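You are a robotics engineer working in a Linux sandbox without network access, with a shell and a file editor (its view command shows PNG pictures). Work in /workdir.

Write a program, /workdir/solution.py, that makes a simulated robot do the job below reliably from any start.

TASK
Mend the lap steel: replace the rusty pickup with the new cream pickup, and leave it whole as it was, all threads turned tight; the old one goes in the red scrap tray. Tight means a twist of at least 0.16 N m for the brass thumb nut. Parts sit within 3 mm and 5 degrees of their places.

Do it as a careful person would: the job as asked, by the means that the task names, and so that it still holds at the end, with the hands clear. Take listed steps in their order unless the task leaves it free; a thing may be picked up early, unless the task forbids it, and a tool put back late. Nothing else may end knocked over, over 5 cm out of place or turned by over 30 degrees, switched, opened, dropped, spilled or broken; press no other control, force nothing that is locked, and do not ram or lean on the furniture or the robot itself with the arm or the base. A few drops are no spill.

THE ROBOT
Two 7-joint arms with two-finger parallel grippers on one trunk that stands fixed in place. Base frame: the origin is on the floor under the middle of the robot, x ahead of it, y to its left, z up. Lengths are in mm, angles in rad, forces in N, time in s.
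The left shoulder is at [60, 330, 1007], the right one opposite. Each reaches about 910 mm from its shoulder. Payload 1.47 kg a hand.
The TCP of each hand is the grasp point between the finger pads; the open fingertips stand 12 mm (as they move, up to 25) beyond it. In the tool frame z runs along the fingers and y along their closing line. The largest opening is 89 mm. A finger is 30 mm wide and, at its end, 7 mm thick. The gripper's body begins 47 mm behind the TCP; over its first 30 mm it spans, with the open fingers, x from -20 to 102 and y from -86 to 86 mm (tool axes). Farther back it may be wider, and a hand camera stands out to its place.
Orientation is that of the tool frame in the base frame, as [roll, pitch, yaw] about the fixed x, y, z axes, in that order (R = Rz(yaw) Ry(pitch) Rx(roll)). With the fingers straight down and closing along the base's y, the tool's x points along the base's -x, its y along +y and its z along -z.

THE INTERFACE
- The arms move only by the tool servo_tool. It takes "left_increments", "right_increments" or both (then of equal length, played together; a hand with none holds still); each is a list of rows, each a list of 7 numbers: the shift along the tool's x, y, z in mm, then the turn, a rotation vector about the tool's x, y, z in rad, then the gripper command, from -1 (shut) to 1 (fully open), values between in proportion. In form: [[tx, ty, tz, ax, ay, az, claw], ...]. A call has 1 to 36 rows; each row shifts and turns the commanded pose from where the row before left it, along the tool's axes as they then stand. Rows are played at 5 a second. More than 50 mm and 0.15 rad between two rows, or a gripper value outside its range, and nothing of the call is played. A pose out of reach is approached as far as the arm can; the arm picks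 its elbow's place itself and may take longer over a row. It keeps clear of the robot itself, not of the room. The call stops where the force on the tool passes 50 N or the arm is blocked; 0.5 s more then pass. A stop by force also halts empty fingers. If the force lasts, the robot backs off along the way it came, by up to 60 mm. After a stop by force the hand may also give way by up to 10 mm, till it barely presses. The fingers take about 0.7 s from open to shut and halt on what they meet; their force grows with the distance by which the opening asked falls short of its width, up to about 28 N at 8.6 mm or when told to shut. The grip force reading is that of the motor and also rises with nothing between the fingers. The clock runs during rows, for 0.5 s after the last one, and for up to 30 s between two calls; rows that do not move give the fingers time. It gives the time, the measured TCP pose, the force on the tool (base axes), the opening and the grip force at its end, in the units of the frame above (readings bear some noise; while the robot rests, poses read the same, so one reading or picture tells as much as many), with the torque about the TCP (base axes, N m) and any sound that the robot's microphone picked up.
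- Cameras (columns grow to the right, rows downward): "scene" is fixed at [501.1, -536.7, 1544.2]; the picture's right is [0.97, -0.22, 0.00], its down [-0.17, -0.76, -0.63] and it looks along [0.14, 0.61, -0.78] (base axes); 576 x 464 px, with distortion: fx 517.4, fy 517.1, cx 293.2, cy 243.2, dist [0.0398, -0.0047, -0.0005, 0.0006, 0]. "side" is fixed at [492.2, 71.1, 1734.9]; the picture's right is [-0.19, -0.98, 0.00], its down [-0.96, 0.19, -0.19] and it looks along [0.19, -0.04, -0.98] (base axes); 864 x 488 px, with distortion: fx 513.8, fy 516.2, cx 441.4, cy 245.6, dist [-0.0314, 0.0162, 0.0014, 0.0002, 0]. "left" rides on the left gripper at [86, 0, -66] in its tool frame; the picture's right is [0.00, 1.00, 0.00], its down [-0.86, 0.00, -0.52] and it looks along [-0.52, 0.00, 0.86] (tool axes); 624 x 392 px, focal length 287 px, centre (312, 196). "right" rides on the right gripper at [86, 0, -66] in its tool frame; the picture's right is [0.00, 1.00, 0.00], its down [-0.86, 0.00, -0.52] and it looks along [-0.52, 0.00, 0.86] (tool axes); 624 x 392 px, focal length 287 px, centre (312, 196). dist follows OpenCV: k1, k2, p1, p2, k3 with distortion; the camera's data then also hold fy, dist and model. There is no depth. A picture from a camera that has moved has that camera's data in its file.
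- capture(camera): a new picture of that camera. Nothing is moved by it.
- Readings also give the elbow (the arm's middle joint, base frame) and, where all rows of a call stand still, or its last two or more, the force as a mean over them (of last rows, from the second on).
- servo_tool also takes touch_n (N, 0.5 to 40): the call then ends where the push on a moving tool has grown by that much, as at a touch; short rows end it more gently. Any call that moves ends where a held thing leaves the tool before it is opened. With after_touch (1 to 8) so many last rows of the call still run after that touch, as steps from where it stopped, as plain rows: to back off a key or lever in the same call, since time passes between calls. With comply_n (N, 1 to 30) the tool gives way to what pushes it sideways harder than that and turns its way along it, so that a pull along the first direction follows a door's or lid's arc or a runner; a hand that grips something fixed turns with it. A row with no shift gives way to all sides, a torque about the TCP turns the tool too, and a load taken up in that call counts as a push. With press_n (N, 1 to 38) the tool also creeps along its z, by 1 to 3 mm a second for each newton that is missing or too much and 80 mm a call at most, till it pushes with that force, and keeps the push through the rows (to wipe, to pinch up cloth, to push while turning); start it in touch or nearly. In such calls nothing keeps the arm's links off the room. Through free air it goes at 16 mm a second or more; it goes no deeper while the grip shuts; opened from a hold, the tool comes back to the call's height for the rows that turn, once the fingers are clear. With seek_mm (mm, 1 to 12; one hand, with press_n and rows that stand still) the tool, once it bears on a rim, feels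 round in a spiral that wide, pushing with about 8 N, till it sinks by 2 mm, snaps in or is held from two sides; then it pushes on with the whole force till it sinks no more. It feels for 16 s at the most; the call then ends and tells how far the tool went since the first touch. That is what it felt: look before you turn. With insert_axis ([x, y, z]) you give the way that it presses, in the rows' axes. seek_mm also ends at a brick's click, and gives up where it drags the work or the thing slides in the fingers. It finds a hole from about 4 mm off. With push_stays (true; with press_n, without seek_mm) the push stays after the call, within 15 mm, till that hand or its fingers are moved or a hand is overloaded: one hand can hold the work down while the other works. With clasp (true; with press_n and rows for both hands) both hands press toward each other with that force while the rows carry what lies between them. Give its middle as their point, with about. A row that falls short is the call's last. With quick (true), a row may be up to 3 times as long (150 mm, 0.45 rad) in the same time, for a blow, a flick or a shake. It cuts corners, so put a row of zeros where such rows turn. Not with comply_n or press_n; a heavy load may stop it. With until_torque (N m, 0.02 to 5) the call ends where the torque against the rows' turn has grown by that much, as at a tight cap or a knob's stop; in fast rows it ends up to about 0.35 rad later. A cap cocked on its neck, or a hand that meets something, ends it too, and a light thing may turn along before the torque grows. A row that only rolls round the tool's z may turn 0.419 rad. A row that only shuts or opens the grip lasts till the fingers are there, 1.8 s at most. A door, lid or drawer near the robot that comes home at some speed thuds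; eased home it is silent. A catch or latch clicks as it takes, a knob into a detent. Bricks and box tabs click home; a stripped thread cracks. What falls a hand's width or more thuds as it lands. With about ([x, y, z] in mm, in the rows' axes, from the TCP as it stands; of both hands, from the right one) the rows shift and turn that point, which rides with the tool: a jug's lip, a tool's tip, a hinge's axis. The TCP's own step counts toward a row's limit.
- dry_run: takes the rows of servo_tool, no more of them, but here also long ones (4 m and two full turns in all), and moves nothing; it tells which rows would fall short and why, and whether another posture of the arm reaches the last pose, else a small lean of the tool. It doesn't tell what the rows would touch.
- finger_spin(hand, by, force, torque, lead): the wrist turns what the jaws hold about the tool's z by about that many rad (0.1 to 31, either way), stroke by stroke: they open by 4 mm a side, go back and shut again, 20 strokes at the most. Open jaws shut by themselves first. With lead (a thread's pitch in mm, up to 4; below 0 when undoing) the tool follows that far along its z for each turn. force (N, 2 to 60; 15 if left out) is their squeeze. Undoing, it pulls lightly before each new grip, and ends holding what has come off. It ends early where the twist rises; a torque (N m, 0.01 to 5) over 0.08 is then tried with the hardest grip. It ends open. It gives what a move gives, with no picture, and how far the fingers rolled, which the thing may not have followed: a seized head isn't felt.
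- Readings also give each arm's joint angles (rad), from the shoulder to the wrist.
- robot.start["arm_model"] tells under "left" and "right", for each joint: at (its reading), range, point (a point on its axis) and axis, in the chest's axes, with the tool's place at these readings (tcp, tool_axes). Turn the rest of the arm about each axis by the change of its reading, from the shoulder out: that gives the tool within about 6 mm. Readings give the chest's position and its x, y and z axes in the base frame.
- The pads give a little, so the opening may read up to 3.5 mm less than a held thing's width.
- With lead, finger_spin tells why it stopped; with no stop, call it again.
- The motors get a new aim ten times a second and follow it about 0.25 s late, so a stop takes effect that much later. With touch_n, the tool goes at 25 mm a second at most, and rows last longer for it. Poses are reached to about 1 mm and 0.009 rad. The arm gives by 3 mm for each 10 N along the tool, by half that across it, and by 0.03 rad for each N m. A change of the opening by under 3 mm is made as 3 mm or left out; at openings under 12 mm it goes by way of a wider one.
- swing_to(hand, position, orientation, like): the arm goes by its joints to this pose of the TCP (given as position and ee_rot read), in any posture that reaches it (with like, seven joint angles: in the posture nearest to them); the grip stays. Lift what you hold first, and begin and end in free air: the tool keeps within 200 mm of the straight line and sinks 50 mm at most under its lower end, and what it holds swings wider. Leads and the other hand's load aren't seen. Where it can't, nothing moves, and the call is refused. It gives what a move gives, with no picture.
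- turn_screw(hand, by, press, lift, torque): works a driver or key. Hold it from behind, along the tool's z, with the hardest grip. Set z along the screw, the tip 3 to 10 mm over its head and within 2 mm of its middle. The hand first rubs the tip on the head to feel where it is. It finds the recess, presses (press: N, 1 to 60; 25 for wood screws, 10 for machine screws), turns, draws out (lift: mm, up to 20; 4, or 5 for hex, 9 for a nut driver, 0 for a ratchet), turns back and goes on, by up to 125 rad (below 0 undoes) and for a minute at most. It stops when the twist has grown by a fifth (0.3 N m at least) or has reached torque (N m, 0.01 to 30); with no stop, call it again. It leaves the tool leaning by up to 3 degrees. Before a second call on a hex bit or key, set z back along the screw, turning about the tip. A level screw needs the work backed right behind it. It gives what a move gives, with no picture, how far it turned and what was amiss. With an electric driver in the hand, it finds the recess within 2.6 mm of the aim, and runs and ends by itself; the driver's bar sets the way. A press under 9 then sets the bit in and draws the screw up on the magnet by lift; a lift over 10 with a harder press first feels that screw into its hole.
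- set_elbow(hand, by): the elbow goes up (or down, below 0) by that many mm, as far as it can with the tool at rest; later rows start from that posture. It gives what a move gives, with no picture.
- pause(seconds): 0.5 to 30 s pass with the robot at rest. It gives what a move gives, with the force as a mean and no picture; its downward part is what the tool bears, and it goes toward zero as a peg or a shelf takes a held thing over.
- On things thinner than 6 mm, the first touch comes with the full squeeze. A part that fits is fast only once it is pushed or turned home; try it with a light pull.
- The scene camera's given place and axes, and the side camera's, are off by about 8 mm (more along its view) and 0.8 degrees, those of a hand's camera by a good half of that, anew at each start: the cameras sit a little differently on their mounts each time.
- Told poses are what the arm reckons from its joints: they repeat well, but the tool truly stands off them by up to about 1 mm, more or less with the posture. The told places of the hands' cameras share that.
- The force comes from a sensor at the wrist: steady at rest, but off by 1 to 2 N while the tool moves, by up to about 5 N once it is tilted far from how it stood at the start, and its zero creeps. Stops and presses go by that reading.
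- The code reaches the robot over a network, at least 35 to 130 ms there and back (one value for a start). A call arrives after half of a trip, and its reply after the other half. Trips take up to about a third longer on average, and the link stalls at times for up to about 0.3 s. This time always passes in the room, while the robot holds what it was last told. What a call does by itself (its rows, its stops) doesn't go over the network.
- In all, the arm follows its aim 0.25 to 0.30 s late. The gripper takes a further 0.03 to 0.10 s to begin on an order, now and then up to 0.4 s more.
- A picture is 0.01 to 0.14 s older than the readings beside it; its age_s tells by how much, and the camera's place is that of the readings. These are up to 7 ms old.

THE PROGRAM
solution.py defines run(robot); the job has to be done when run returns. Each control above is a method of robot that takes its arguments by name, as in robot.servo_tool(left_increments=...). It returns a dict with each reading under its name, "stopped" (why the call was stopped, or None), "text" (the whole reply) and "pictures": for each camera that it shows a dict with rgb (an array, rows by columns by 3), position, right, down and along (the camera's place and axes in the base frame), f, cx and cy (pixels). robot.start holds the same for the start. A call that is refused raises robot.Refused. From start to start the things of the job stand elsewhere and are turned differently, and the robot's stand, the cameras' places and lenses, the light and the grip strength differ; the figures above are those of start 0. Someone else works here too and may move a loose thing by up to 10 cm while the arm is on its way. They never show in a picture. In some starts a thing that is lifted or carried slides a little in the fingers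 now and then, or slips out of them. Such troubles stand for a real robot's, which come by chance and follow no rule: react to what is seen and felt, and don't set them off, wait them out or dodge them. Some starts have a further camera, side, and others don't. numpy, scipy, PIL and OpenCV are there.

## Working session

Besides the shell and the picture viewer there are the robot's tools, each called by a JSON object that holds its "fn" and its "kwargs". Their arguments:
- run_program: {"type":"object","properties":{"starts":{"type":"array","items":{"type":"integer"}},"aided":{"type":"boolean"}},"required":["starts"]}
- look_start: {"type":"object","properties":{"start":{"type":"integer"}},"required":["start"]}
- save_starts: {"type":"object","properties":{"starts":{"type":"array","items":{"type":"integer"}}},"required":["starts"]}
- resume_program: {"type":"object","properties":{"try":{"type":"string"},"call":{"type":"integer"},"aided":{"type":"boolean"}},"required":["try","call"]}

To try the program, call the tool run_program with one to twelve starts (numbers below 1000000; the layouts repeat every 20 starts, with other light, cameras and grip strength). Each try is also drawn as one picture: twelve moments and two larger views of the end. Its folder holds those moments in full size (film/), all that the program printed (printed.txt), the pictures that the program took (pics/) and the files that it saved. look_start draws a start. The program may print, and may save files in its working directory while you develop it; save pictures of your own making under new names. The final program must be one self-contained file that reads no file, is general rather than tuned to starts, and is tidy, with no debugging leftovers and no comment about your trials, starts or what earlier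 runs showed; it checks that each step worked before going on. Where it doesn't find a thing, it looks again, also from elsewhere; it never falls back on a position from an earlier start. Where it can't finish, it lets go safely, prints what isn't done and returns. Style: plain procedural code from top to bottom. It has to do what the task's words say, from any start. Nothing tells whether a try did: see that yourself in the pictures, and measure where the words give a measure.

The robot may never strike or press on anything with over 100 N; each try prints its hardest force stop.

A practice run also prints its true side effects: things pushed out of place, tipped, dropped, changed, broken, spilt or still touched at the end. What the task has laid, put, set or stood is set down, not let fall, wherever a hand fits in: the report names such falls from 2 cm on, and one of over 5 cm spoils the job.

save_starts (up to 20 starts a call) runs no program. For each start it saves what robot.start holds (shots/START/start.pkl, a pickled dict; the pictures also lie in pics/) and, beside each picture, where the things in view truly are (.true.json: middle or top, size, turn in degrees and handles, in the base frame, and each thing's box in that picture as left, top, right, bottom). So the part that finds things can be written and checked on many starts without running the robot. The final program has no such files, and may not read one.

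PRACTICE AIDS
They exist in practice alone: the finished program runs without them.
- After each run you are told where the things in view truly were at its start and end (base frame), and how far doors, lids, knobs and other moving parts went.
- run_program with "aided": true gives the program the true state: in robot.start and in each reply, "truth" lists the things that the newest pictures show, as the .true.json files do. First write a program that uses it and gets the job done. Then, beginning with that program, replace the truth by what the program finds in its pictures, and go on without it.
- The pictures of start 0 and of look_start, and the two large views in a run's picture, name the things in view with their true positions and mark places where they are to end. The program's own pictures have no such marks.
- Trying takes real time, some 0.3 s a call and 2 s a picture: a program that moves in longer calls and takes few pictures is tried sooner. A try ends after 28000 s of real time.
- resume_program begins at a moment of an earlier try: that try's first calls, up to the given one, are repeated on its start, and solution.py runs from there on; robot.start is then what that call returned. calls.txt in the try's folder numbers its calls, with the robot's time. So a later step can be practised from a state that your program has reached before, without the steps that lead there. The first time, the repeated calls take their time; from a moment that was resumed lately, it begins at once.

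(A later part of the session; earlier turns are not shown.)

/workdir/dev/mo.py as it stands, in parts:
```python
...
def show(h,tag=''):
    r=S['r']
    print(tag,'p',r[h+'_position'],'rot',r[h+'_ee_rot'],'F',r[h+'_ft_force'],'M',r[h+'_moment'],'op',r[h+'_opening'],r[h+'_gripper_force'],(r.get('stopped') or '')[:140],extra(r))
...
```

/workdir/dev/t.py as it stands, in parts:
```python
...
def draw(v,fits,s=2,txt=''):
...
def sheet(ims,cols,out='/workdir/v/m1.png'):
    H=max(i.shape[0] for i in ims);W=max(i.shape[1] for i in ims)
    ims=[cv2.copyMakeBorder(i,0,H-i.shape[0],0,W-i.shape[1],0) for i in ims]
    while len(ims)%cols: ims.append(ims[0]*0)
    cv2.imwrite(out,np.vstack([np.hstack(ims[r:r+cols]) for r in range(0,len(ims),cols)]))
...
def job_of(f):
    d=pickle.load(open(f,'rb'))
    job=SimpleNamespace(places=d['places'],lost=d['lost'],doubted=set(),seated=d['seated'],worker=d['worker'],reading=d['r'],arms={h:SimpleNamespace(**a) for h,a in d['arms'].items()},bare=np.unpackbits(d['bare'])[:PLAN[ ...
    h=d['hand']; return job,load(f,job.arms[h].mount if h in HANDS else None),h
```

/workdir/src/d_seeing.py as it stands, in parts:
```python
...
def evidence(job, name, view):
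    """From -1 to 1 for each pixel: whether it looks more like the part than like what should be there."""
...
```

{"fn": "run_program", "kwargs": {"starts": [16,28,41,18,23,26,44,59], "aided": true}}

```text
start 16: the program ran to its end; ended at 735 s after 277 calls; force stops 0; side effects: none; picture: runs/024_start16/film.png
truly, at the start (base frame, mm): new cream pickup middle [566.0, 144.0, 751.0], turned 122.0 degrees; chrome hand rest middle [735.0, 200.0, 794.0], turned -90.0 degrees; brass thumb nut middle [671.0, 200.0, 803.0], turned -90.0 degrees; rusty pickup middle [735.0, 200.0, 783.0], turned -90.0 degrees; scrap top [595.0, -200.0, 744.0], turned -90.0 degrees; red scrap tray middle [595.0, -200.0, 755.0], turned -90.0 degrees; lap steel guitar middle [735.0, -82.0, 768.0], turned -90.0 degrees
truly, at the end (base frame, mm): new cream pickup middle [564.0, 148.0, 751.0], turned 119.0 degrees; chrome hand rest middle [736.0, 116.0, 794.0], turned -90.0 degrees; brass thumb nut middle [627.0, 258.0, 751.0], turned -17.0 degrees; rusty pickup middle [615.0, 14.0, 751.0], turned -154.0 degrees; scrap top [595.0, -200.0, 744.0], turned -90.0 degrees; red scrap tray middle [595.0, -200.0, 755.0], turned -90.0 degrees
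  264 Could not yet take the nut off: the nut slipped from the fingers.
  326 INJECT old pickup [612.1 172.3 789.2  -0.1   0.4  -0.4]
  327 Could not yet put the old pickup in the tray: the old pickup slipped from the fingers.
  372 INJECT old pickup [615.2 165.5 818.7 160.  -23.3 168.5]
  374 Could not yet put the old pickup in the tray: the old pickup slipped from the fingers.
  439 Could not yet put the old pickup in the tray: the old pickup is not where it was.
  488 INJECT old pickup [ 552.2   40.3  805.3  -22.8  -38.1 -104.2]
  490 Could not yet put the old pickup in the tray: the old pickup slipped from the fingers.
  520 Could not yet put the old pickup in the tray: the old pickup is not where it was.
  675 Could not yet put the old pickup in the tray: the old pickup slipped from the fingers.
  727 Could not yet put the old pickup in the tray: the old pickup slipped from the fingers.
  735 Not done: put the old pickup in the tray; fit the new pickup; put the hand rest back; screw the nut tight.

start 28: the program ran to its end; ended at 876 s after 287 calls; force stops 0; side effects: none; picture: runs/024_start28/film.png
truly, at the start (base frame, mm): new cream pickup middle [585.0, 116.0, 751.0], turned -42.0 degrees; chrome hand rest middle [735.0, 150.0, 794.0], turned -90.0 degrees; brass thumb nut middle [671.0, 150.0, 803.0], turned -90.0 degrees; rusty pickup middle [735.0, 150.0, 783.0], turned -90.0 degrees; scrap top [595.0, -250.0, 744.0], turned -90.0 degrees; red scrap tray middle [595.0, -250.0, 755.0], turned -90.0 degrees
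truly, at the end (base frame, mm): new cream pickup middle [735.0, 150.0, 783.0], turned -90.0 degrees; chrome hand rest middle [736.0, 150.0, 794.0], turned -90.0 degrees; brass thumb nut middle [671.0, 150.0, 803.0], turned 83.0 degrees; rusty pickup middle [595.0, -250.0, 755.0], turned 0.0 degrees; scrap top [595.0, -250.0, 744.0], turned -90.0 degrees; red scrap tray middle [595.0, -250.0, 755.0], turned -90.0 degrees
  332 INJECT old pickup [735.  141.4 791.5  -0.3  -0.   -0.4]
  333 Could not yet put the old pickup in the tray: the old pickup slipped from the fingers.
  375 Could not yet put the old pickup in the tray: the old pickup slipped from the fingers.
  450 Could not yet put the old pickup in the tray: the old pickup is not where it was.
  523 INJECT old pickup [610.9 -42.9 779.6   0.1  -0.2  66. ]
  525 Could not yet put the old pickup in the tray: the old pickup slipped from the fingers.
  590 INJECT new pickup [583.  117.4 762.6  -0.2   0.1  50.2]
  591 Could not yet fit the new pickup: the new pickup slipped from the fingers.
  865 The lap steel is mended.

start 41: the program ran to its end; ended at 797 s after 249 calls; force stops 0; side effects: none; picture: runs/024_start41/film.png
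truly, at the start (base frame, mm): new cream pickup middle [569.0, -168.0, 751.0], turned -10.0 degrees; chrome hand rest middle [735.0, 100.0, 794.0], turned -90.0 degrees; brass thumb nut middle [671.0, 100.0, 803.0], turned -90.0 degrees; rusty pickup middle [735.0, 100.0, 783.0], turned -90.0 degrees; scrap top [595.0, -300.0, 744.0], turned -90.0 degrees; red scrap tray middle [595.0, -300.0, 755.0], turned -90.0 degrees; lap steel guitar middle [735.0, -182.0, 768.0], turned -90.0 degrees
truly, at the end (base frame, mm): new cream pickup middle [736.0, 100.0, 783.0], turned 90.0 degrees; chrome hand rest middle [736.0, 100.0, 794.0], turned -90.0 degrees; brass thumb nut middle [672.0, 100.0, 803.0], turned 59.0 degrees; rusty pickup middle [594.0, -300.0, 755.0], turned 0.0 degrees; scrap top [595.0, -300.0, 744.0], turned -90.0 degrees; red scrap tray middle [595.0, -300.0, 755.0], turned -90.0 degrees
  310 INJECT hand rest [736.1  44.5 791.8  -0.3  -0.2  -0.2]
  311 Could not yet take the hand rest off: the hand rest slipped from the fingers.
  348 INJECT hand rest [736.   17.  791.9   0.1  -0.4  -0.4]
  350 Could not yet take the hand rest off: the hand rest slipped from the fingers.
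  514 INJECT hand rest [736.2  25.4 792.2  -0.3  -0.6  -0.9]
  515 Could not yet put the hand rest back: the hand rest slipped from the fingers.
  552 INJECT hand rest [735.8  63.8 794.5  -0.4  -0.3  -1.5]
  554 Could not yet put the hand rest back: the hand rest slipped from the fingers.
  793 The lap steel is mended.

start 18: the program ran to its end; ended at 843 s after 271 calls; force stops 0; side effects: none; picture: runs/024_start18/film.png
truly, at the start (base frame, mm): new cream pickup middle [586.0, -62.0, 751.0], turned 150.0 degrees; chrome hand rest middle [735.0, 100.0, 794.0], turned -90.0 degrees; brass thumb nut middle [671.0, 100.0, 803.0], turned -90.0 degrees; rusty pickup middle [735.0, 100.0, 783.0], turned -90.0 degrees; scrap top [595.0, -300.0, 744.0], turned -90.0 degrees; red scrap tray middle [595.0, -300.0, 755.0], turned -90.0 degrees
truly, at the end (base frame, mm): new cream pickup middle [735.0, 101.0, 783.0], turned -90.0 degrees; chrome hand rest middle [736.0, 100.0, 794.0], turned -90.0 degrees; brass thumb nut middle [671.0, 101.0, 803.0], turned 57.0 degrees; rusty pickup middle [594.0, -301.0, 755.0], turned 0.0 degrees; scrap top [595.0, -300.0, 744.0], turned -90.0 degrees; red scrap tray middle [595.0, -300.0, 755.0], turned -90.0 degrees
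  265 INJECT nut [666.4 103.3 800.8   0.4  -0.1 141.4]
  267 Could not yet take the nut off: the nut slipped from the fingers.
  353 INJECT old pickup [734.9  81.6 790.3  -0.2  -0.3  -0.1]
  355 Could not yet put the old pickup in the tray: the old pickup slipped from the fingers.
  396 INJECT old pickup [688.9  84.2 799.5  -0.    0.3  -7.6]
  397 Could not yet put the old pickup in the tray: the old pickup slipped from the fingers.
  439 INJECT old pickup [577.9  90.  780.6   0.2  -1.6 -24.9]
  441 Could not yet put the old pickup in the tray: the old pickup slipped from the fingers.
  839 The lap steel is mended.

start 23: the program ran to its end; ended at 745 s after 236 calls; force stops 0; side effects: none; picture: runs/024_start23/film.png
truly, at the start (base frame, mm): new cream pickup middle [558.0, 149.0, 751.0], turned -78.0 degrees; chrome hand rest middle [735.0, 200.0, 794.0], turned -90.0 degrees; brass thumb nut middle [671.0, 200.0, 803.0], turned -90.0 degrees; rusty pickup middle [735.0, 200.0, 783.0], turned -90.0 degrees; scrap top [595.0, -200.0, 744.0], turned -90.0 degrees; red scrap tray middle [595.0, -200.0, 755.0], turned -90.0 degrees; lap steel guitar middle [735.0, -82.0, 768.0], turned -90.0 degrees
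truly, at the end (base frame, mm): new cream pickup middle [736.0, 201.0, 783.0], turned -90.0 degrees; chrome hand rest middle [736.0, 201.0, 794.0], turned -90.0 degrees; brass thumb nut middle [671.0, 201.0, 803.0], turned -117.0 degrees; rusty pickup middle [595.0, -199.0, 755.0], turned 0.0 degrees; scrap top [595.0, -200.0, 744.0], turned -90.0 degrees; red scrap tray middle [595.0, -200.0, 755.0], turned -90.0 degrees
   48 Could not yet find the guitar: the views do not agree.
  437 INJECT new pickup [558.5 149.8 780.7   0.2  -0.1  11.7]
  438 Could not yet fit the new pickup: the new pickup slipped from the fingers.
  739 The lap steel is mended.

start 26: the program ran to its end; ended at 842 s after 277 calls; force stops 0; side effects: none; picture: runs/024_start26/film.png
truly, at the start (base frame, mm): new cream pickup middle [558.0, -8.0, 751.0], turned 100.0 degrees; chrome hand rest middle [735.0, 200.0, 794.0], turned -90.0 degrees; brass thumb nut middle [671.0, 200.0, 803.0], turned -90.0 degrees; rusty pickup middle [735.0, 200.0, 783.0], turned -90.0 degrees; scrap top [595.0, -200.0, 744.0], turned -90.0 degrees; red scrap tray middle [595.0, -200.0, 755.0], turned -90.0 degrees; lap steel guitar middle [735.0, -82.0, 768.0], turned -90.0 degrees
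truly, at the end (base frame, mm): new cream pickup middle [735.0, 199.0, 783.0], turned 90.0 degrees; chrome hand rest middle [735.0, 199.0, 794.0], turned -90.0 degrees; brass thumb nut middle [671.0, 199.0, 803.0], turned -113.0 degrees; rusty pickup middle [595.0, -199.0, 755.0], turned 180.0 degrees; scrap top [595.0, -200.0, 744.0], turned -90.0 degrees; red scrap tray middle [595.0, -200.0, 755.0], turned -90.0 degrees
  307 INJECT old pickup [734.1 181.6 790.9  -0.2   0.1  -0.1]
  309 Could not yet put the old pickup in the tray: the old pickup slipped from the fingers.
  384 INJECT old pickup [584.5 -13.2 780.    0.1   0.   30.6]
  385 Could not yet put the old pickup in the tray: the old pickup slipped from the fingers.
  434 INJECT old pickup [561.8 -80.5 817.1   1.9  89.6  53.4]
  435 Could not yet put the old pickup in the tray: the old pickup slipped from the fingers.
  507 Could not yet put the old pickup in the tray: the old pickup is not where it was.
  837 The lap steel is mended.

start 44: the program ran to its end; ended at 568 s after 153 calls; force stops 0; side effects: none; picture: runs/024_start44/film.png
truly, at the start (base frame, mm): new cream pickup middle [585.0, 177.0, 751.0], turned -111.0 degrees; chrome hand rest middle [735.0, 300.0, 794.0], turned -90.0 degrees; brass thumb nut middle [671.0, 300.0, 803.0], turned -90.0 degrees; rusty pickup middle [735.0, 300.0, 783.0], turned -90.0 degrees; scrap top [595.0, -100.0, 744.0], turned -90.0 degrees; red scrap tray middle [595.0, -100.0, 755.0], turned -90.0 degrees; lap steel guitar middle [735.0, 18.0, 768.0], turned -90.0 degrees
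truly, at the end (base frame, mm): new cream pickup middle [735.0, 299.0, 783.0], turned -90.0 degrees; chrome hand rest middle [736.0, 299.0, 794.0], turned -90.0 degrees; brass thumb nut middle [671.0, 300.0, 803.0], turned 67.0 degrees; scrap top [595.0, -100.0, 744.0], turned -90.0 degrees; leaflet middle [948.0, 368.0, 873.0], turned -87.0 degrees
  563 The lap steel is mended.

start 59: the program ran to its end; ended at 443 s after 108 calls; force stops 0; side effects: none; picture: runs/024_start59/film.png
truly, at the start (base frame, mm): new cream pickup middle [612.0, 109.0, 751.0], turned 177.0 degrees; chrome hand rest middle [735.0, 200.0, 794.0], turned -90.0 degrees; brass thumb nut middle [671.0, 200.0, 803.0], turned -90.0 degrees; rusty pickup middle [735.0, 200.0, 783.0], turned -90.0 degrees; scrap top [595.0, -200.0, 744.0], turned -90.0 degrees; red scrap tray middle [595.0, -200.0, 755.0], turned -90.0 degrees; lap steel guitar middle [735.0, -81.0, 768.0], turned -90.0 degrees
truly, at the end (base frame, mm): new cream pickup middle [612.0, 109.0, 751.0], turned 177.0 degrees; chrome hand rest middle [735.0, 117.0, 794.0], turned -90.0 degrees; brass thumb nut middle [630.0, 237.0, 759.0], turned 162.0 degrees; rusty pickup middle [735.0, 168.0, 793.0], turned -90.0 degrees; scrap top [595.0, -200.0, 744.0], turned -90.0 degrees; red scrap tray middle [595.0, -200.0, 755.0], turned -90.0 degrees
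  328 INJECT nut [631.  238.5 779.9  -0.    0.2  81.6]
  330 Could not yet take the nut off: the nut slipped from the fingers.
  384 INJECT old pickup [734.3 183.7 790.1   0.   -0.2   0.5]
  385 Could not yet put the old pickup in the tray: the old pickup slipped from the fingers.
  416 Could not yet put the old pickup in the tray: the fingers met something on the way to the old pickup.
  431 Could not yet put the old pickup in the tray: there is no way to take the old pickup as it lies.
  443 Could not yet put the old pickup in the tray: there is no way to take the old pickup as it lies.
  443 Could not yet put the old pickup in the tray: there is no way to take the old pickup as it lies.
  443 Could not yet put the old pickup in the tray: there is no way to take the old pickup as it lies.
  443 Could not yet put the old pickup in the tray: there is no way to take the old pickup as it lies.
  443 Not done: put the old pickup in the tray; fit the new pickup; put the hand rest back; screw the nut tight.
```

```bash
cd /workdir && cat > dev/show.sh <<'E'
#!/bin/bash
# show.sh run t0 t1 : compact log
awk -v a=$2 -v b=$3 '/^ +[0-9]+ /{t=$1} {if(t>=a&&t<=b) print}' /workdir/runs/$1/log.txt | awk '/HUNT/{h=1;next} /PINNED/{h=0} h&&/^       /{next} !/HOME|look_at/{print}' | cut -c1-${4:-210}
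E
chmod +x dev/show.sh; dev/show.sh 024_start16 326 740
```

```text
  342 PINNED old pickup (array([613.1, 222.9, 752.7]), np.float64(180.0)) ([613.0, 223.0, 751.0], 180)
  342 SQUARE right old pickup None
  342 SQUARE left old pickup None
  342 ANYGRIP old pickup [ 613.   223.   764.  -179.9    0.2  174.9] right [ 573.   226.5  771.7 -179.8   25.8  175. ] 24 0.3s
  362 LOOK 23 right approach
       fit old pickup [ 612.7  222.3  763.  -179.9    0.2  175.7] moved 1.2 sup 1.00 merit 82 marks -1.00 col 0.88 | true [613.0, 223.0, 740.0] 85.0 180
  368 set_jaws right [573.7 225.9 769.9] F [-0.2  0.1  0.7] M [-0.01, 0.01, -0.01] op 23.9 27.7 j [-0.894, 0.979, -1.737] 
INJECT old pickup [615.2 165.5 818.7 160.  -23.3 168.5]
Could not yet put the old pickup in the tray: the old pickup slipped from the fingers.
  392 PINNED old pickup (array([597.3, 241.5, 752.9]), np.float64(91.0)) ([597.0, 241.0, 752.0], 90)
  392 SQUARE right old pickup None
  392 SQUARE left old pickup None
  392 ANYGRIP old pickup [592.3 231.4 753.2  91.3   1.5 153.7] left [579.4 250.4 767.7 178.7   0.  -26.3] 22 0.2s
  404 LOOK 27 left approach
       fit old pickup [591.4 230.9 753.1  91.3   1.5 154.1] moved 1.0 sup 0.93 merit 93 marks -1.00 col 0.89 | true [597.0, 241.0, 740.0] 64.0 90
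  409 set_jaws left [578.5 250.2 767.2] F [-0.3 -0.4  0.3] M [0.07, -0.08, 0.01] op 22.1 27.4 j [-0.096, 0.651, -0.241] 
  416 carry left [586.8  44.4 807.8] F [-0.2 -0.5 -1. ] M [0.06, -0.03, 0.0] op 22.1 27.9 j [0.044, 0.871, 1.58] 
  416 LOOK 28 left put_on_table
       fit old pickup [ 606.    57.4  792.8   90.1   -0.1 -116.7] moved 0.9 sup 0.88 merit 74 marks -1.00 col 0.93 | true [596.0, 63.0, 780.0] -17.0 89
       fit old pickup [ 606.    57.3  792.6   90.3   -0.6 -116.8] moved 1.1 sup 0.88 merit 74 marks -1.00 col 0.93 | true [596.0, 63.0, 780.0] -17.0 89
  422 lower left [587.4  44.7 767.3] F [-0.1 -0.6  0.4] M [0.1, -0.09, 0.0] op 22.1 28.0 j [0.047, 0.787, 1.573] stopped in row 12 (left hand): the force on the tool changed
  422 LOWER old pickup gap 0.1 aside [ 0.8 -0.9]
  424 set_jaws left [586.2  44.7 767.2] F [-0.5 -0.8  0.2] M [0.1, -0.08, 0.01] op 39.3 0.1 j [0.047, 0.785, 1.573] 
  426 LOOK 29 left release
       fit old pickup [ 606.6   57.6  751.9   90.2   -0.  -117. ] moved 0.8 sup 0.93 merit 116 marks -1.00 col 0.92 | true [596.0, 63.0, 740.0] -27.0 90
  426 SQUARE right old pickup None
  426 SQUARE left old pickup None
  426 ANYGRIP old pickup [ 606.6   57.6  751.9   90.2   -0.  -117. ] right [ 585.3   68.5  767.  -180.    25.8  153. ] 72 0.2s
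  439 LOOK 30 right approach
       NO  old pickup [ 612.1   54.6  752.6   90.2   -0.  -115.7] moved 6.3 sup 0.13 merit -137 marks 0.00 col -1.00 | true [540.0, 55.0, 740.0] -24.0 90
       NO  old pickup [541.7  52.5 740.5   0.    0.1  64.9] moved 5.7 sup 0.62 merit 60 marks 0.01 col -1.00 | true [540.0, 55.0, 740.0] -24.0 90
Could not yet put the old pickup in the tray: the old pickup is not where it was.
  458 PINNED old pickup (array([539.7,  56.2, 752.8]), np.float64(90.0)) ([540.0, 55.0, 752.0], 90)
  458 SQUARE right old pickup None
  458 SQUARE left old pickup None
  458 ANYGRIP old pickup [549.9  51.1 752.8 -89.9  -0.1  63.7] right [528.5  61.7 768.  179.8  25.8 153.7] 72 0.2s
  476 LOOK 34 right approach
       fit old pickup [550.8  48.8 752.  -89.9  -0.1  64.9] moved 2.6 sup 0.98 merit 179 marks 1.00 col 0.84 | true [540.0, 55.0, 740.0] -24.0 90
  481 set_jaws right [528.1  59.  767.2] F [-0.3  0.2  0.5] M [-0.03, 0.02, -0.01] op 72.0 27.9 j [-1.007, 0.843, -1.208] 
INJECT old pickup [ 552.2   40.3  805.3  -22.8  -38.1 -104.2]
Could not yet put the old pickup in the tray: the old pickup slipped from the fingers.
  506 PINNED old pickup (array([617.3,  15.3, 748.8]), np.float64(88.0)) ([617.0, 14.0, 752.0], 90)
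  506 SQUARE right old pickup None
  506 SQUARE left old pickup None
  506 ANYGRIP old pickup [606.1  14.  748.3 -87.7  -0.  -83.4] left [624.   16.1 761.9 180.    8.6   6.6] 72 0.2s
  520 LOOK 38 left approach
       NO  old pickup [603.9  13.1 750.  -87.7   0.  -83.6] moved 2.9 sup 0.62 merit 47 marks 0.07 col -1.00 | true [617.0, 14.0, 740.0] 110.0 90
       NO  old pickup [615.5  14.5 740.1   0.   -0.   96.4] moved 1.6 sup 0.64 merit 53 marks 0.02 col -1.00 | true [617.0, 14.0, 740.0] 110.0 90
Could not yet put the old pickup in the tray: the old pickup is not where it was.
  543 PINNED old pickup (array([617. ,  15. , 752.2]), np.float64(90.0)) ([617.0, 14.0, 752.0], 90)
  543 SQUARE right old pickup None
  543 SQUARE left old pickup None
  543 ANYGRIP old pickup [605.7  13.7 752.3 -90.3   0.1 -83.4] left [ 623.6   15.8  765.4 -179.9    8.6    6.6] 72 0.2s
  558 LOOK 42 left approach
       NO  old pickup [604.8  13.3 751.5 -90.3   0.1 -83.5] moved 1.2 sup 0.65 merit 56 marks 0.07 col -1.00 | true [617.0, 14.0, 740.0] 110.0 90
       NO  old pickup [614.8  14.5 739.6   0.   -0.   96.7] moved 1.0 sup 0.64 merit 52 marks 0.00 col -1.00 | true [617.0, 14.0, 740.0] 110.0 90
  563 set_jaws left [624.2  15.9 765.3] F [-0.7 -0.7 -0.7] M [0.1, -0.06, -0.01] op 72.0 27.9 j [-0.152, 1.134, 0.67] 
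  570 carry left [599.5   8.4 806.8] F [ 0.8  1.2 -1.4] M [-0.01, 0.0, -0.01] op 72.0 28.0 j [-0.744, 1.47, 2.19] 
  570 LOOK 43 left put_on_table
       NO  old pickup [603.6  15.9 784.  -14.5   0.1 -29.8] moved 2.3 sup 0.58 merit 33 marks 0.00 col -1.00 | true [605.0, 18.0, 778.0] 60.0 163
       NO  old pickup [604.6  16.9 781.3 -10.6   0.2 -29.8] moved 5.1 sup 0.59 merit 37 marks 0.00 col -1.00 | true [605.0, 18.0, 778.0] 60.0 163
  575 lower left [599.8   8.  768.1] F [ 1.2  1.5 -0.2] M [-0.04, -0.01, -0.02] op 72.0 27.5 j [-0.73, 1.452, 2.22] stopped in row 9 (left hand): the force on the tool changed 
  575 LOWER old pickup gap 4.6 aside [ 0.2 -0.5]
  577 set_jaws left [599.8   8.  768.1] F [ 1.   1.5 -0.4] M [-0.05, 0.03, 0.01] op 88.8 0.0 j [-0.73, 1.452, 2.22] 
  579 LOOK 44 left release
       NO  old pickup [602.7  12.6 744.9 -15.7  -0.  -29.9] moved 3.4 sup 0.59 merit 33 marks 0.00 col -1.00 | true [605.0, 17.0, 740.0] 60.0 180
       NO  old pickup [605.1  16.7 740.   -0.    0.  150.1] moved 1.3 sup 0.68 merit 69 marks 0.00 col -1.00 | true [605.0, 17.0, 740.0] 60.0 180
  593 PINNED old pickup (array([604.6,  17.2, 751.1]), np.float64(179.0)) ([605.0, 17.0, 751.0], 180)
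  593 SQUARE right old pickup None
  593 SQUARE left old pickup None
  593 ANYGRIP old pickup [604.7  17.4 762.4 179.   -0.1 -30. ] right [ 597.1   22.   769.8 -178.9   25.8  150.5] 24 0.2s
  612 LOOK 48 right approach
       fit old pickup [605.3  15.  761.8 179.   -0.1 -29.3] moved 2.6 sup 1.00 merit 102 marks -1.00 col 0.89 | true [605.0, 17.0, 740.0] 60.0 180
  617 set_jaws right [597.9  19.4 769. ] F [0.3 0.9 2.7] M [0.07, 0.05, -0.03] op 23.9 28.4 j [-0.925, 0.846, -1.337] 
  623 carry right [615.6   2.3 827.4] F [ 0.1  0.7 -0.9] M [-0.08, 0.01, 0.01] op 23.9 28.1 j [0.171, 1.401, -1.904] 
  623 LOOK 49 right put_on_table
       fit old pickup [611.3   8.6 818.7 -24.4  89.2  98.2] moved 0.5 sup 0.98 merit 58 marks -1.00 col 0.93 | true [606.0, 18.0, 784.0] 32.0 90
       fit old pickup [611.4   8.6 818.7 -35.   89.1  87.6] moved 0.4 sup 0.98 merit 58 marks -1.00 col 0.93 | true [606.0, 18.0, 784.0] 32.0 90
  629 lower right [615.1   2.7 785. ] F [ 0.4  1.2 -1.3] M [-0.1, 0.04, 0.06] op 23.9 28.1 j [0.145, 1.361, -1.937] stopped in row 11 (right hand): the force on the tool change
  629 LOWER old pickup gap -0.3 aside [-0.2  0. ]
  631 set_jaws right [615.    2.7 784.9] F [ 0.1  0.8 -0.2] M [-0.08, 0.03, 0.02] op 41.2 0.0 j [0.145, 1.363, -1.937] 
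  633 LOOK 50 right release
       fit old pickup [ 612.2    8.3  774.9 -168.8   89.1  -45.8] moved 1.7 sup 0.92 merit 85 marks -1.00 col 0.87 | true [606.0, 18.0, 740.0] 33.0 90
  633 SQUARE right old pickup None
  633 SQUARE left old pickup None
  633 ANYGRIP old pickup [ 612.2    8.3  774.9 -168.8   89.1  -45.8] right [605.   19.4 789.9 179.8   8.6 122.9] 24 0.3s
  639 LOOK 51 right approach
       fit old pickup [ 613.     6.8  775.1 -169.1   89.2  -45.1] moved 1.6 sup 0.77 merit 91 marks 0.79 col 0.88 | true [606.0, 18.0, 740.0] 33.0 90
  644 set_jaws right [605.7  18.3 790.8] F [-0.1  0.1  0.2] M [-0.04, 0.0, -0.01] op 23.9 28.4 j [-0.569, 1.042, -1.248] 
  653 carry right [606.   20.9 809.1] F [-0.1  0.  -0.3] M [0.07, 0.03, 0.01] op 23.9 27.6 j [-0.695, 1.511, 2.115] 
  653 LOOK 52 right put_on_table
       fit old pickup [614.5   7.5 791.4  -0.2  15.  -58.5] moved 4.3 sup 1.00 merit 144 marks 1.00 col 0.92 | true [615.0, 6.0, 783.0] -148.0 16
       fit old pickup [614.4   7.4 791.4  -0.5  14.9 -58.5] moved 4.3 sup 1.00 merit 144 marks 1.00 col 0.92 | true [615.0, 6.0, 783.0] -148.0 16
  659 lower right [604.8  24.3 770.9] F [0.2 0.  0. ] M [0.1, 0.04, 0.0] op 23.9 27.9 j [-0.672, 1.508, 2.133] stopped in row 9 (right hand): the force on the tool changed
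  659 LOWER old pickup gap 4.1 aside [0.2 0.2]
  661 set_jaws right [605.   24.7 771.2] F [-0.4 -0.3  1.8] M [0.19, 0.08, 0.06] op 41.2 0.1 j [-0.674, 1.51, 2.133] 
  663 LOOK 53 right release
       NO  old pickup [609.   17.5 753.   -0.5  15.5 -57.1] moved 6.9 sup 0.39 merit -38 marks 0.10 col -1.00 | true [612.0, 12.0, 740.0] -146.0 0
       fit old pickup [613.2  10.1 738.8   0.    0.1 124. ] moved 1.8 sup 0.99 merit 170 marks 0.98 col 0.90 | true [612.0, 12.0, 740.0] -146.0 0
  663 SQUARE right old pickup [  0.    0.   36.5 180.    0.    0. ]
  663 SQUARE left old pickup None
  669 LOOK 54 right approach
       fit old pickup [612.3  11.7 738.5  -0.   -0.1 -55.4] moved 1.9 sup 0.95 merit 160 marks 1.00 col 0.90 | true [612.0, 12.0, 740.0] -146.0 0
  674 set_jaws right [612.   11.6 775.1] F [-0.2 -0.1 -0.1] M [-0.04, 0.0, -0.01] op 23.9 28.1 j [-0.005, 0.932, 1.527] 
Could not yet put the old pickup in the tray: the old pickup slipped from the fingers.
  677 set_jaws right [612.   11.5 789. ] F [-0.2  0.2 -0.2] M [-0.06, -0.04, -0.01] op 41.2 0.1 j [-0.003, 0.956, 1.525] 
  699 PINNED old pickup (array([613. ,  10.4, 751. ]), np.float64(1.0)) ([613.0, 10.0, 751.0], 0)
  699 SQUARE right old pickup [  0.    0.   36.5 180.    0.    0. ]
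  699 SQUARE left old pickup None
  719 LOOK 58 right approach
       fit old pickup [612.4   9.4 738.7  -0.6   0.1 -56.5] moved 1.4 sup 0.93 merit 151 marks 1.00 col 0.90 | true [613.0, 10.0, 740.0] -147.0 0
  724 set_jaws right [613.1  10.  775.4] F [0.  0.3 0.3] M [-0.05, -0.03, 0.01] op 23.9 27.6 j [-0.124, 0.948, 1.607] 
  727 follow right [611.7  -0.9 817.6] F [-0.4  0.4 -0.1] Mz -0.01 op 0.0 18.0 j7 1.4 stopped in row 5 (right hand): the held thing left the tool; the commanded pose is now the measured one 
Could not yet put the old pickup in the tray: the old pickup slipped from the fingers.
  729 set_jaws right [612.2  -1.  817.3] F [-0.1  0.2 -0.1] M [-0.04, -0.02, 0.0] op 41.2 0.1 j [-0.136, 1.009, 1.449] 
Not done: put the old pickup in the tray; fit the new pickup; put the hand rest back; screw the nut tight.
  735 STEP clear the hands
  735 STEP clear the hands
```

```bash
cd /workdir && dev/show.sh 024_start59 384 450; dev/show.sh 024_start23 0 90;  dev/show.sh 024_start28 332 530
```

```text
  401 PINNED old pickup (array([735.6, 169.7, 793.6]), np.float64(1.0)) ([735.0, 168.0, 793.0], 0)
  401 SQUARE right old pickup None
  401 SQUARE left old pickup None
  401 ANYGRIP old pickup [735.6 169.6 782.2  -0.7   0.    0. ] left [735.6 169.9 811.1 179.3   0.    0. ] 24 0.2s
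  413 LOOK 24 left approach
       fit old pickup [734.7 169.5 780.8  -0.7   0.    0.2] moved 1.7 sup 0.82 merit 111 marks 1.00 col 0.97 | true [735.0, 168.0, 782.0] -90.0 0
  416 approach left [735.  170.1 822.2] F [-0.4  0.4  1.1] M [-0.06, -0.05, -0.02] op 41.3 0.1 j [-0.117, 1.178, 0.284] stopped in row 6 (left hand): the force on the tool changed 
Could not yet put the old pickup in the tray: the fingers met something on the way to the old pickup.
  431 PINNED old pickup (array([734.6, 201.2, 774.5]), np.float64(100.0)) ([735.0, 168.0, 793.0], 0)
  431 SQUARE right old pickup None
  431 SQUARE left old pickup None
Could not yet put the old pickup in the tray: there is no way to take the old pickup as it lies.
  443 SQUARE right old pickup None
  443 SQUARE left old pickup None
Could not yet put the old pickup in the tray: there is no way to take the old pickup as it lies.
  443 SQUARE right old pickup None
  443 SQUARE left old pickup None
Could not yet put the old pickup in the tray: there is no way to take the old pickup as it lies.
  443 SQUARE right old pickup None
  443 SQUARE left old pickup None
Could not yet put the old pickup in the tray: there is no way to take the old pickup as it lies.
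  443 SQUARE right old pickup None
  443 SQUARE left old pickup None
Could not yet put the old pickup in the tray: there is no way to take the old pickup as it lies.
Not done: put the old pickup in the tray; fit the new pickup; put the hand rest back; screw the nut tight.
  443 STEP clear the hands
  443 STEP clear the hands
    0 STEP find the guitar
       fit tray [ 597.1 -205.   739.8    0.    -0.    88.9] moved 13.0 sup 0.72 merit 52 marks -1.00 col 0.82 | true [595.0, -200.0, 740.0] -90.0 0
       fit tray [ 599.  -205.3  737.6    0.    -0.    90.1] moved 2.9 sup 0.94 merit 106 marks -1.00 col 0.83 | true [595.0, -200.0, 740.0] -90.0 0
       fit tray [ 602.3 -202.9  739.4   -0.6   -2.    90.6] moved 4.5 sup 0.82 merit 174 marks -1.00 col 0.91 | true [595.0, -200.0, 740.0] -90.0 0
       fit tray [ 595.6 -207.2  740.8   -0.1    0.3   90. ] moved 5.1 sup 1.00 merit 242 marks -1.00 col 0.84 | true [595.0, -200.0, 740.0] -90.0 0
       fit tray [ 585.6 -196.4  734.2    0.1    0.4   90. ] moved 16.4 sup 0.93 merit 213 marks -1.00 col 0.90 | true [595.0, -200.0, 740.0] -90.0 0
Could not yet find the guitar: the views do not agree.
       fit tray [ 599.  -204.6  737.5    0.     0.    90. ] moved 0.7 sup 0.98 merit 115 marks -1.00 col 0.81 | true [595.0, -200.0, 740.0] -90.0 0
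       fit tray [ 601.5 -202.3  741.    -0.2   -0.3   89.9] moved 4.9 sup 0.67 merit 91 marks -1.00 col 0.89 | true [595.0, -200.0, 740.0] -90.0 0
       fit tray [ 596.2 -207.3  740.9   -0.2    0.3   90. ] moved 5.2 sup 1.00 merit 241 marks -1.00 col 0.84 | true [595.0, -200.0, 740.0] -90.0 0
       fit tray [ 589.5 -203.1  740.5   -0.1    0.4   90.1] moved 10.1 sup 0.96 merit 240 marks -1.00 col 0.89 | true [595.0, -200.0, 740.0] -90.0 0
   72 MOUNT [-5.6 -1.8  0.2] [-3.7 -2.2  0.1] tray [ 595.5 -201.3  740.    -0.     0.    89.9] cost 3
       fit guitar [738.2 199.6 782.8  -0.1   0.    0. ] moved 10.4 sup 0.95 merit 535 marks 0.98 col 0.56 
  348 PINNED old pickup (array([735.8, 150.7, 787.7]), np.float64(51.0)) ([735.0, 150.0, 787.0], 51)
  348 SQUARE right old pickup None
  348 SQUARE left old pickup None
  348 ANYGRIP old pickup [735.7 141.9 780.6 -51.    0.1  -0.4] left [ 735.9  155.4  804.2 -179.9    0.    89.6] 72 0.1s
  363 LOOK 23 left approach
       fit old pickup [735.5 141.8 780.  -51.    0.1  -0.7] moved 0.6 sup 0.75 merit 89 marks 0.93 col 0.98 | true [735.0, 150.0, 771.0] -90.0 51
  368 set_jaws left [735.8 155.6 803.6] F [ 0.4 -0.6  0.7] M [0.08, 0.06, 0.01] op 72.4 28.0 j [0.045, 1.168, 1.794] 
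  371 carry left [735.  126.8 824. ] F [ 0.  -0.1  0. ] M [0.02, 0.0, 0.01] op 72.4 27.7 j [0.045, 1.248, 1.836] 
  375 carry left [604.8 128.6 823.4] F [ 0.1 -0.1  0.4] M [0.03, 0.02, 0.01] op 35.2 3.3 j [0.038, 0.869, 1.888] stopped in row 15 (left hand): the held thing left the tool; the commanded pose is now the measur
Could not yet put the old pickup in the tray: the old pickup slipped from the fingers.
  377 set_jaws left [604.8 128.6 823.4] F [ 0.2 -0.2  0.6] M [0.04, 0.02, 0.0] op 52.4 0.1 j [0.038, 0.869, 1.888] 
  393 PINNED old pickup (array([614.9, 105.2, 765.9]), np.float64(157.0)) ([614.0, 105.0, 766.0], 81)
  393 SQUARE right old pickup None
  393 SQUARE left old pickup None
  393 ANYGRIP old pickup [618.5 102.7 776.4 173.  -21.4 164.4] right [619.2 101.9 781.4 173.4   0.  161.8] 24 0.2s
  412 LOOK 27 right approach
       fit old pickup [617.3 101.8 775.3 173.  -21.4 164.2] moved 1.9 sup 0.72 merit 43 marks -1.00 col 0.87 | true [614.0, 105.0, 740.0] -40.0 81
       NO  old pickup [728.  273.  740.    0.    0.   19.5] moved 0.0 sup 0.00 merit 0 marks -1.00 col -1.00 | true [614.0, 105.0, 740.0] -40.0 81
  417 set_jaws right [617.7 100.7 779.8] F [ 0.   0.1 -0.1] M [-0.02, 0.02, -0.01] op 22.0 28.1 j [-0.408, 0.983, -2.005] 
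  428 carry right [587.1  31.4 819.3] F [ 0.  -1.7  1. ] M [0.32, 0.15, 0.11] op 22.0 27.9 j [-0.496, 1.433, 2.054] 
  428 LOOK 28 right put_on_table
       fit old pickup [590.5  27.4 818.6 174.1 -86.5 -51.2] moved 1.5 sup 0.75 merit 27 marks -1.00 col 0.90 | true [595.0, 18.0, 780.0] 122.0 89
       fit old pickup [592.   24.  811.  178.7 -82.5 -56.1] moved 7.8 sup 1.00 merit 53 marks -1.00 col 0.93 | true [595.0, 18.0, 780.0] 122.0 89
  434 LOWER old pickup gap -5.7 aside [-0.2 -0.3]
  436 set_jaws right [584.2  33.9 780.3] F [ 0.6 -1.5  1.9] M [0.31, 0.17, 0.04] op 41.2 0.1 j [-0.48, 1.426, 2.094] 
  437 LOOK 29 right release
       fit old pickup [589.5  27.  771.5 179.3 -82.6 -56.6] moved 1.2 sup 0.71 merit 39 marks -1.00 col 0.83 | true [592.0, 22.0, 740.0] 123.0 90
       NO  old pickup [611.    2.  733.8  -0.   -0.  130.8] moved 6.9 sup 0.24 merit -71 marks 0.02 col -1.00 | true [592.0, 22.0, 740.0] 123.0 90
  437 SQUARE right old pickup None
  437 SQUARE left old pickup None
  437 ANYGRIP old pickup [589.5  27.  771.5 179.3 -82.6 -56.6] left [597.9  14.  784.7 179.9  17.2 -57.4] 24 0.3s
  450 LOOK 30 left approach
       NO  old pickup [585.9  32.4 771.  179.4 -82.6 -57.7] moved 6.5 sup 0.36 merit -44 marks 0.04 col -1.00 | true [592.0, 22.0, 740.0] 123.0 90
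       NO  old pickup [575.7  43.5 737.2   0.   -0.  127.8] moved 11.5 sup 0.45 merit -12 marks 0.03 col -1.00 | true [592.0, 22.0, 740.0] 123.0 90
Could not yet put the old pickup in the tray: the old pickup is not where it was.
  466 PINNED old pickup (array([592.3,  21.8, 775.7]), np.float64(89.0)) ([592.0, 22.0, 776.0], 90)
  466 SQUARE right old pickup None
  466 SQUARE left old pickup None
  466 ANYGRIP old pickup [601.7  28.2 775.6 -52.1 -89.1  86.3] left [ 590.6   20.9  790.8 -179.3    8.6 -145.7] 24 0.3s
  477 LOOK 34 left approach
       fit old pickup [603.2  28.4 775.5 -46.7 -89.2  79.4] moved 1.6 sup 0.75 merit 79 marks 0.94 col 0.87 | true [592.0, 22.0, 740.0] 123.0 90
  482 set_jaws left [591.6  22.  790.9] F [ 0.  -0.1  1.3] M [-0.04, -0.03, 0.01] op 24.0 27.9 j [-0.728, 0.895, -1.569] 
  491 carry left [589.3  -2.4 807.8] F [ 0.1  0.3 -0.8] M [-0.07, -0.11, -0.03] op 24.0 28.1 j [-0.867, 1.515, 2.243] 
  491 LOOK 35 left put_on_table
       NO  old pickup [ 595.     7.   791.3    0.1  -15.5 -121. ] moved 0.4 sup 0.33 merit -42 marks 0.32 col -1.00 | true [618.0, 43.0, 771.0] -33.0 15
       NO  old pickup [ 597.3   10.4  794.3   -0.2  -29.7 -120.5] moved 5.1 sup 0.37 merit -30 marks 0.36 col -1.00 | true [618.0, 43.0, 771.0] -33.0 15
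  496 lower left [589.3  -3.2 775.5] F [0. 0. 2.] M [0.03, -0.14, -0.02] op 24.0 27.9 j [-0.864, 1.497, 2.269] stopped in row 6 (left hand): the force on the tool changed 
  496 LOWER old pickup gap 9.0 aside [ 0.5 -0.2]
  498 set_jaws left [589.2  -3.1 775.3] F [-0.1  0.1  1.1] M [-0.13, -0.07, -0.03] op 41.2 0.1 j [-0.86, 1.492, 2.269] 
  500 LOOK 36 left release
       NO  old pickup [ 593.5    5.1  757.9    0.1  -15.9 -121.7] moved 1.8 sup 0.23 merit -85 marks 0.25 col -1.00 | true [618.0, 45.0, 740.0] -34.0 0
       fit old pickup [618.8  45.4 740.4   0.   -0.   55.6] moved 1.9 sup 0.99 merit 131 marks 1.00 col 0.86 | true [618.0, 45.0, 740.0] -34.0 0
  500 SQUARE right old pickup [  0.    0.   36.5 180.    0.    0. ]
  500 SQUARE left old pickup None
  513 LOOK 37 right approach
       fit old pickup [618.9  45.  739.7   0.   -0.   55.6] moved 0.9 sup 0.88 merit 120 marks 1.00 col 0.86 | true [618.0, 45.0, 740.0] -34.0 0
  518 set_jaws right [618.8  45.8 776.2] F [-0.1 -0.4  1.2] M [0.08, -0.02, -0.02] op 24.0 27.5 j [-0.276, 1.023, -0.25] 
INJECT old pickup [610.9 -42.9 779.6   0.1  -0.2  66. ]
Could not yet put the old pickup in the tray: the old pickup slipped from the fingers.
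```

```bash
cd /workdir && awk '/^ +[0-9]+ /{t=$1} t>=416 && t<=431' runs/024_start59/log.txt | cut -c1-150; cat > /tmp/a.py <<'E'
exec(open('dev/t.py').read())
ims=[]
for n in (24,25,26,27):
    job,v,h=job_of('runs/024_start59/p%03d.pkl'%n)
    ims.append(draw(v,[('old pickup',SimpleNamespace(pose=job.places['old pickup'])),('hand rest',SimpleNamespace(pose=job.places['hand rest']))],2)[100:700,250:1000])
    if n>24: ims.append(cv2.resize(cv2.cvtColor(np.uint8((evidence(job,'old pickup',v)+1)*127),cv2.COLOR_GRAY2BGR),None,fx=2,fy=2)[100:700,250:1000])
sheet([cv2.resize(i,None,fx=.7,fy=.7) for i in ims],4)
E
python3 /tmp/a.py
```

```text
  416 approach left [735.  170.1 822.2] F [-0.4  0.4  1.1] M [-0.06, -0.05, -0.02] op 41.3 0.1 j [-0.117, 1.178, 0.284] stopped in row 6 (left hand): 
Could not yet put the old pickup in the tray: the fingers met something on the way to the old pickup.
  421 HOME left 5.1s [735.0, 170.1, 822.2] [0.15, 0.976, 0.148, 0.993, -0.117, 1.178, 0.284] -> [-0.321, 0.194, -0.03, 1.689, 0.009, 1.262, -0.349]
  424 LOOK 25 left look_at
  427 LOOK 26 left look_at
  431 LOOK 27 left look_at
  431 HUNT old pickup 3 0
  431 HUNT old pickup 3 1.5707963267948966 [736.5 199.5 793.9  90.    0.   -0.6] [744.7 191.1 793.9  90.    0.  -22.4]
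  431 HUNT old pickup 3 -1.5707963267948966 [740.5 176.7 793.9 -90.    0.    0.1]
  431 HUNT old pickup 3 3.141592653589793 [741.6 178.6 804.4 180.    0.  154.6]
  431 HUNT old pickup 3 None [743.3 163.4 743.4  63.3 -26.1 178.2] [748.5 185.4 752.8 102.8  13.7  -9.3]
       NO  old pickup [735.3 195.1 800.   89.9  -0.2   0.1] moved 7.6 sup 0.44 merit -40 marks 0.64 col -1.00 | true [735.0, 168.0, 782.0] -90.0 0
       NO  old pickup [741.2 188.2 796.3  89.9   0.2 -17.8] moved 5.2 sup 0.28 merit -145 marks 0.25 col -1.00 | true [735.0, 168.0, 782.0] -90.0 0
       NO  old pickup [736.3 166.3 793.6 -89.9  -0.1   0.1] moved 11.2 sup 0.44 merit -39 marks 0.47 col -1.00 | true [735.0, 168.0, 782.0] -90.0 0
       NO  old pickup [ 736.7  175.4  805.  -179.9    0.1  168. ] moved 5.9 sup 0.37 merit -74 marks -1.00 col -1.00 | true [735.0, 168.0, 782.0] -90.
       NO  old pickup [740.2 163.2 739.1  60.1 -29.9 179.9] moved 5.3 sup 0.29 merit -113 marks 0.22 col -1.00 | true [735.0, 168.0, 782.0] -90.0 0
       NO  old pickup [741.1 184.7 755.2  89.9   9.8 -15.1] moved 7.9 sup 0.23 merit -136 marks 0.00 col -1.00 | true [735.0, 168.0, 782.0] -90.0 0
       NO  old pickup [ 736.   161.7  764.4 -111.1    3.5    0.1] moved 2.5 sup 0.45 merit -21 marks -1.00 col -1.00 | true [735.0, 168.0, 782.0] -90.
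       NO  old pickup [ 738.5  163.3  744.5   59.7   -2.5 -179.8] moved 3.3 sup 0.39 merit -61 marks 0.35 col -1.00 | true [735.0, 168.0, 782.0] -90.0
       NO  old pickup [738.8 180.1 747.   86.7   6.4  -1.5] moved 5.4 sup 0.44 merit -27 marks 0.00 col -1.00 | true [735.0, 168.0, 782.0] -90.0 0
       NO  old pickup [734.4 202.5 764.4   5.9   1.    0.8] moved 7.0 sup 0.47 merit -22 marks 0.07 col -1.00 | true [735.0, 168.0, 782.0] -90.0 0
       NO  old pickup [ 745.4  167.6  750.2  150.4  -23.5 -179.5] moved 8.4 sup 0.33 merit -68 marks -1.00 col -1.00 | true [735.0, 168.0, 782.0] -90.
       NO  old pickup [ 742.8  182.4  749.7 -121.3  -26.7 -179.7] moved 6.4 sup 0.30 merit -86 marks -1.00 col -1.00 | true [735.0, 168.0, 782.0] -90.
       NO  old pickup [ 736.5  178.   733.3  -26.1  -15.4 -178.9] moved 7.6 sup 0.27 merit -145 marks 0.14 col -1.00 | true [735.0, 168.0, 782.0] -90.
       NO  old pickup [735.4 208.2 773.5  55.6   0.    0.4] moved 6.6 sup 0.59 merit 65 marks 0.49 col -1.00 | true [735.0, 168.0, 782.0] -90.0 0
       NO  old pickup [734.3 212.3 774.3  88.6   1.6   1.2] moved 8.6 sup 0.71 merit 119 marks 0.22 col -1.00 | true [735.0, 168.0, 782.0] -90.0 0
       fit old pickup [735.6 206.6 791.4 135.1   0.3   0.5] moved 5.8 sup 0.62 merit 66 marks -1.00 col 0.90 | true [735.0, 168.0, 782.0] -90.0 0
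       fit old pickup [ 734.6  200.6  787.4 -179.2   -0.2    0.4] moved 6.9 sup 0.72 merit 117 marks -1.00 col 0.90 | true [735.0, 168.0, 782.0] -90.0
       fit old pickup [ 735.8  191.9  792.2 -141.7    0.2    0.6] moved 4.4 sup 0.64 merit 80 marks -1.00 col 0.90 | true [735.0, 168.0, 782.0] -90.0 
       fit old pickup [734.6 190.  776.3 -99.6  -0.2   0.2] moved 6.5 sup 0.84 merit 174 marks -1.00 col 0.89 | true [735.0, 168.0, 782.0] -90.0 0
       NO  old pickup [735.7 190.9 775.6 -45.    0.1   0.7] moved 5.4 sup 0.48 merit -15 marks 0.06 col -1.00 | true [735.0, 168.0, 782.0] -90.0 0
       fit old pickup [735.8 169.1 783.7  -1.2  -0.3  -0. ] moved 2.2 sup 0.66 merit 134 marks 0.71 col 0.96 | true [735.0, 168.0, 782.0] -90.0 0
  431 PINNED old pickup (array([734.6, 201.2, 774.5]), np.float64(100.0)) ([735.0, 168.0, 793.0], 0)
  431 SQUARE right old pickup None
  431 SQUARE left old pickup None
Could not yet put the old pickup in the tray: there is no way to take the old pickup as it lies.
```

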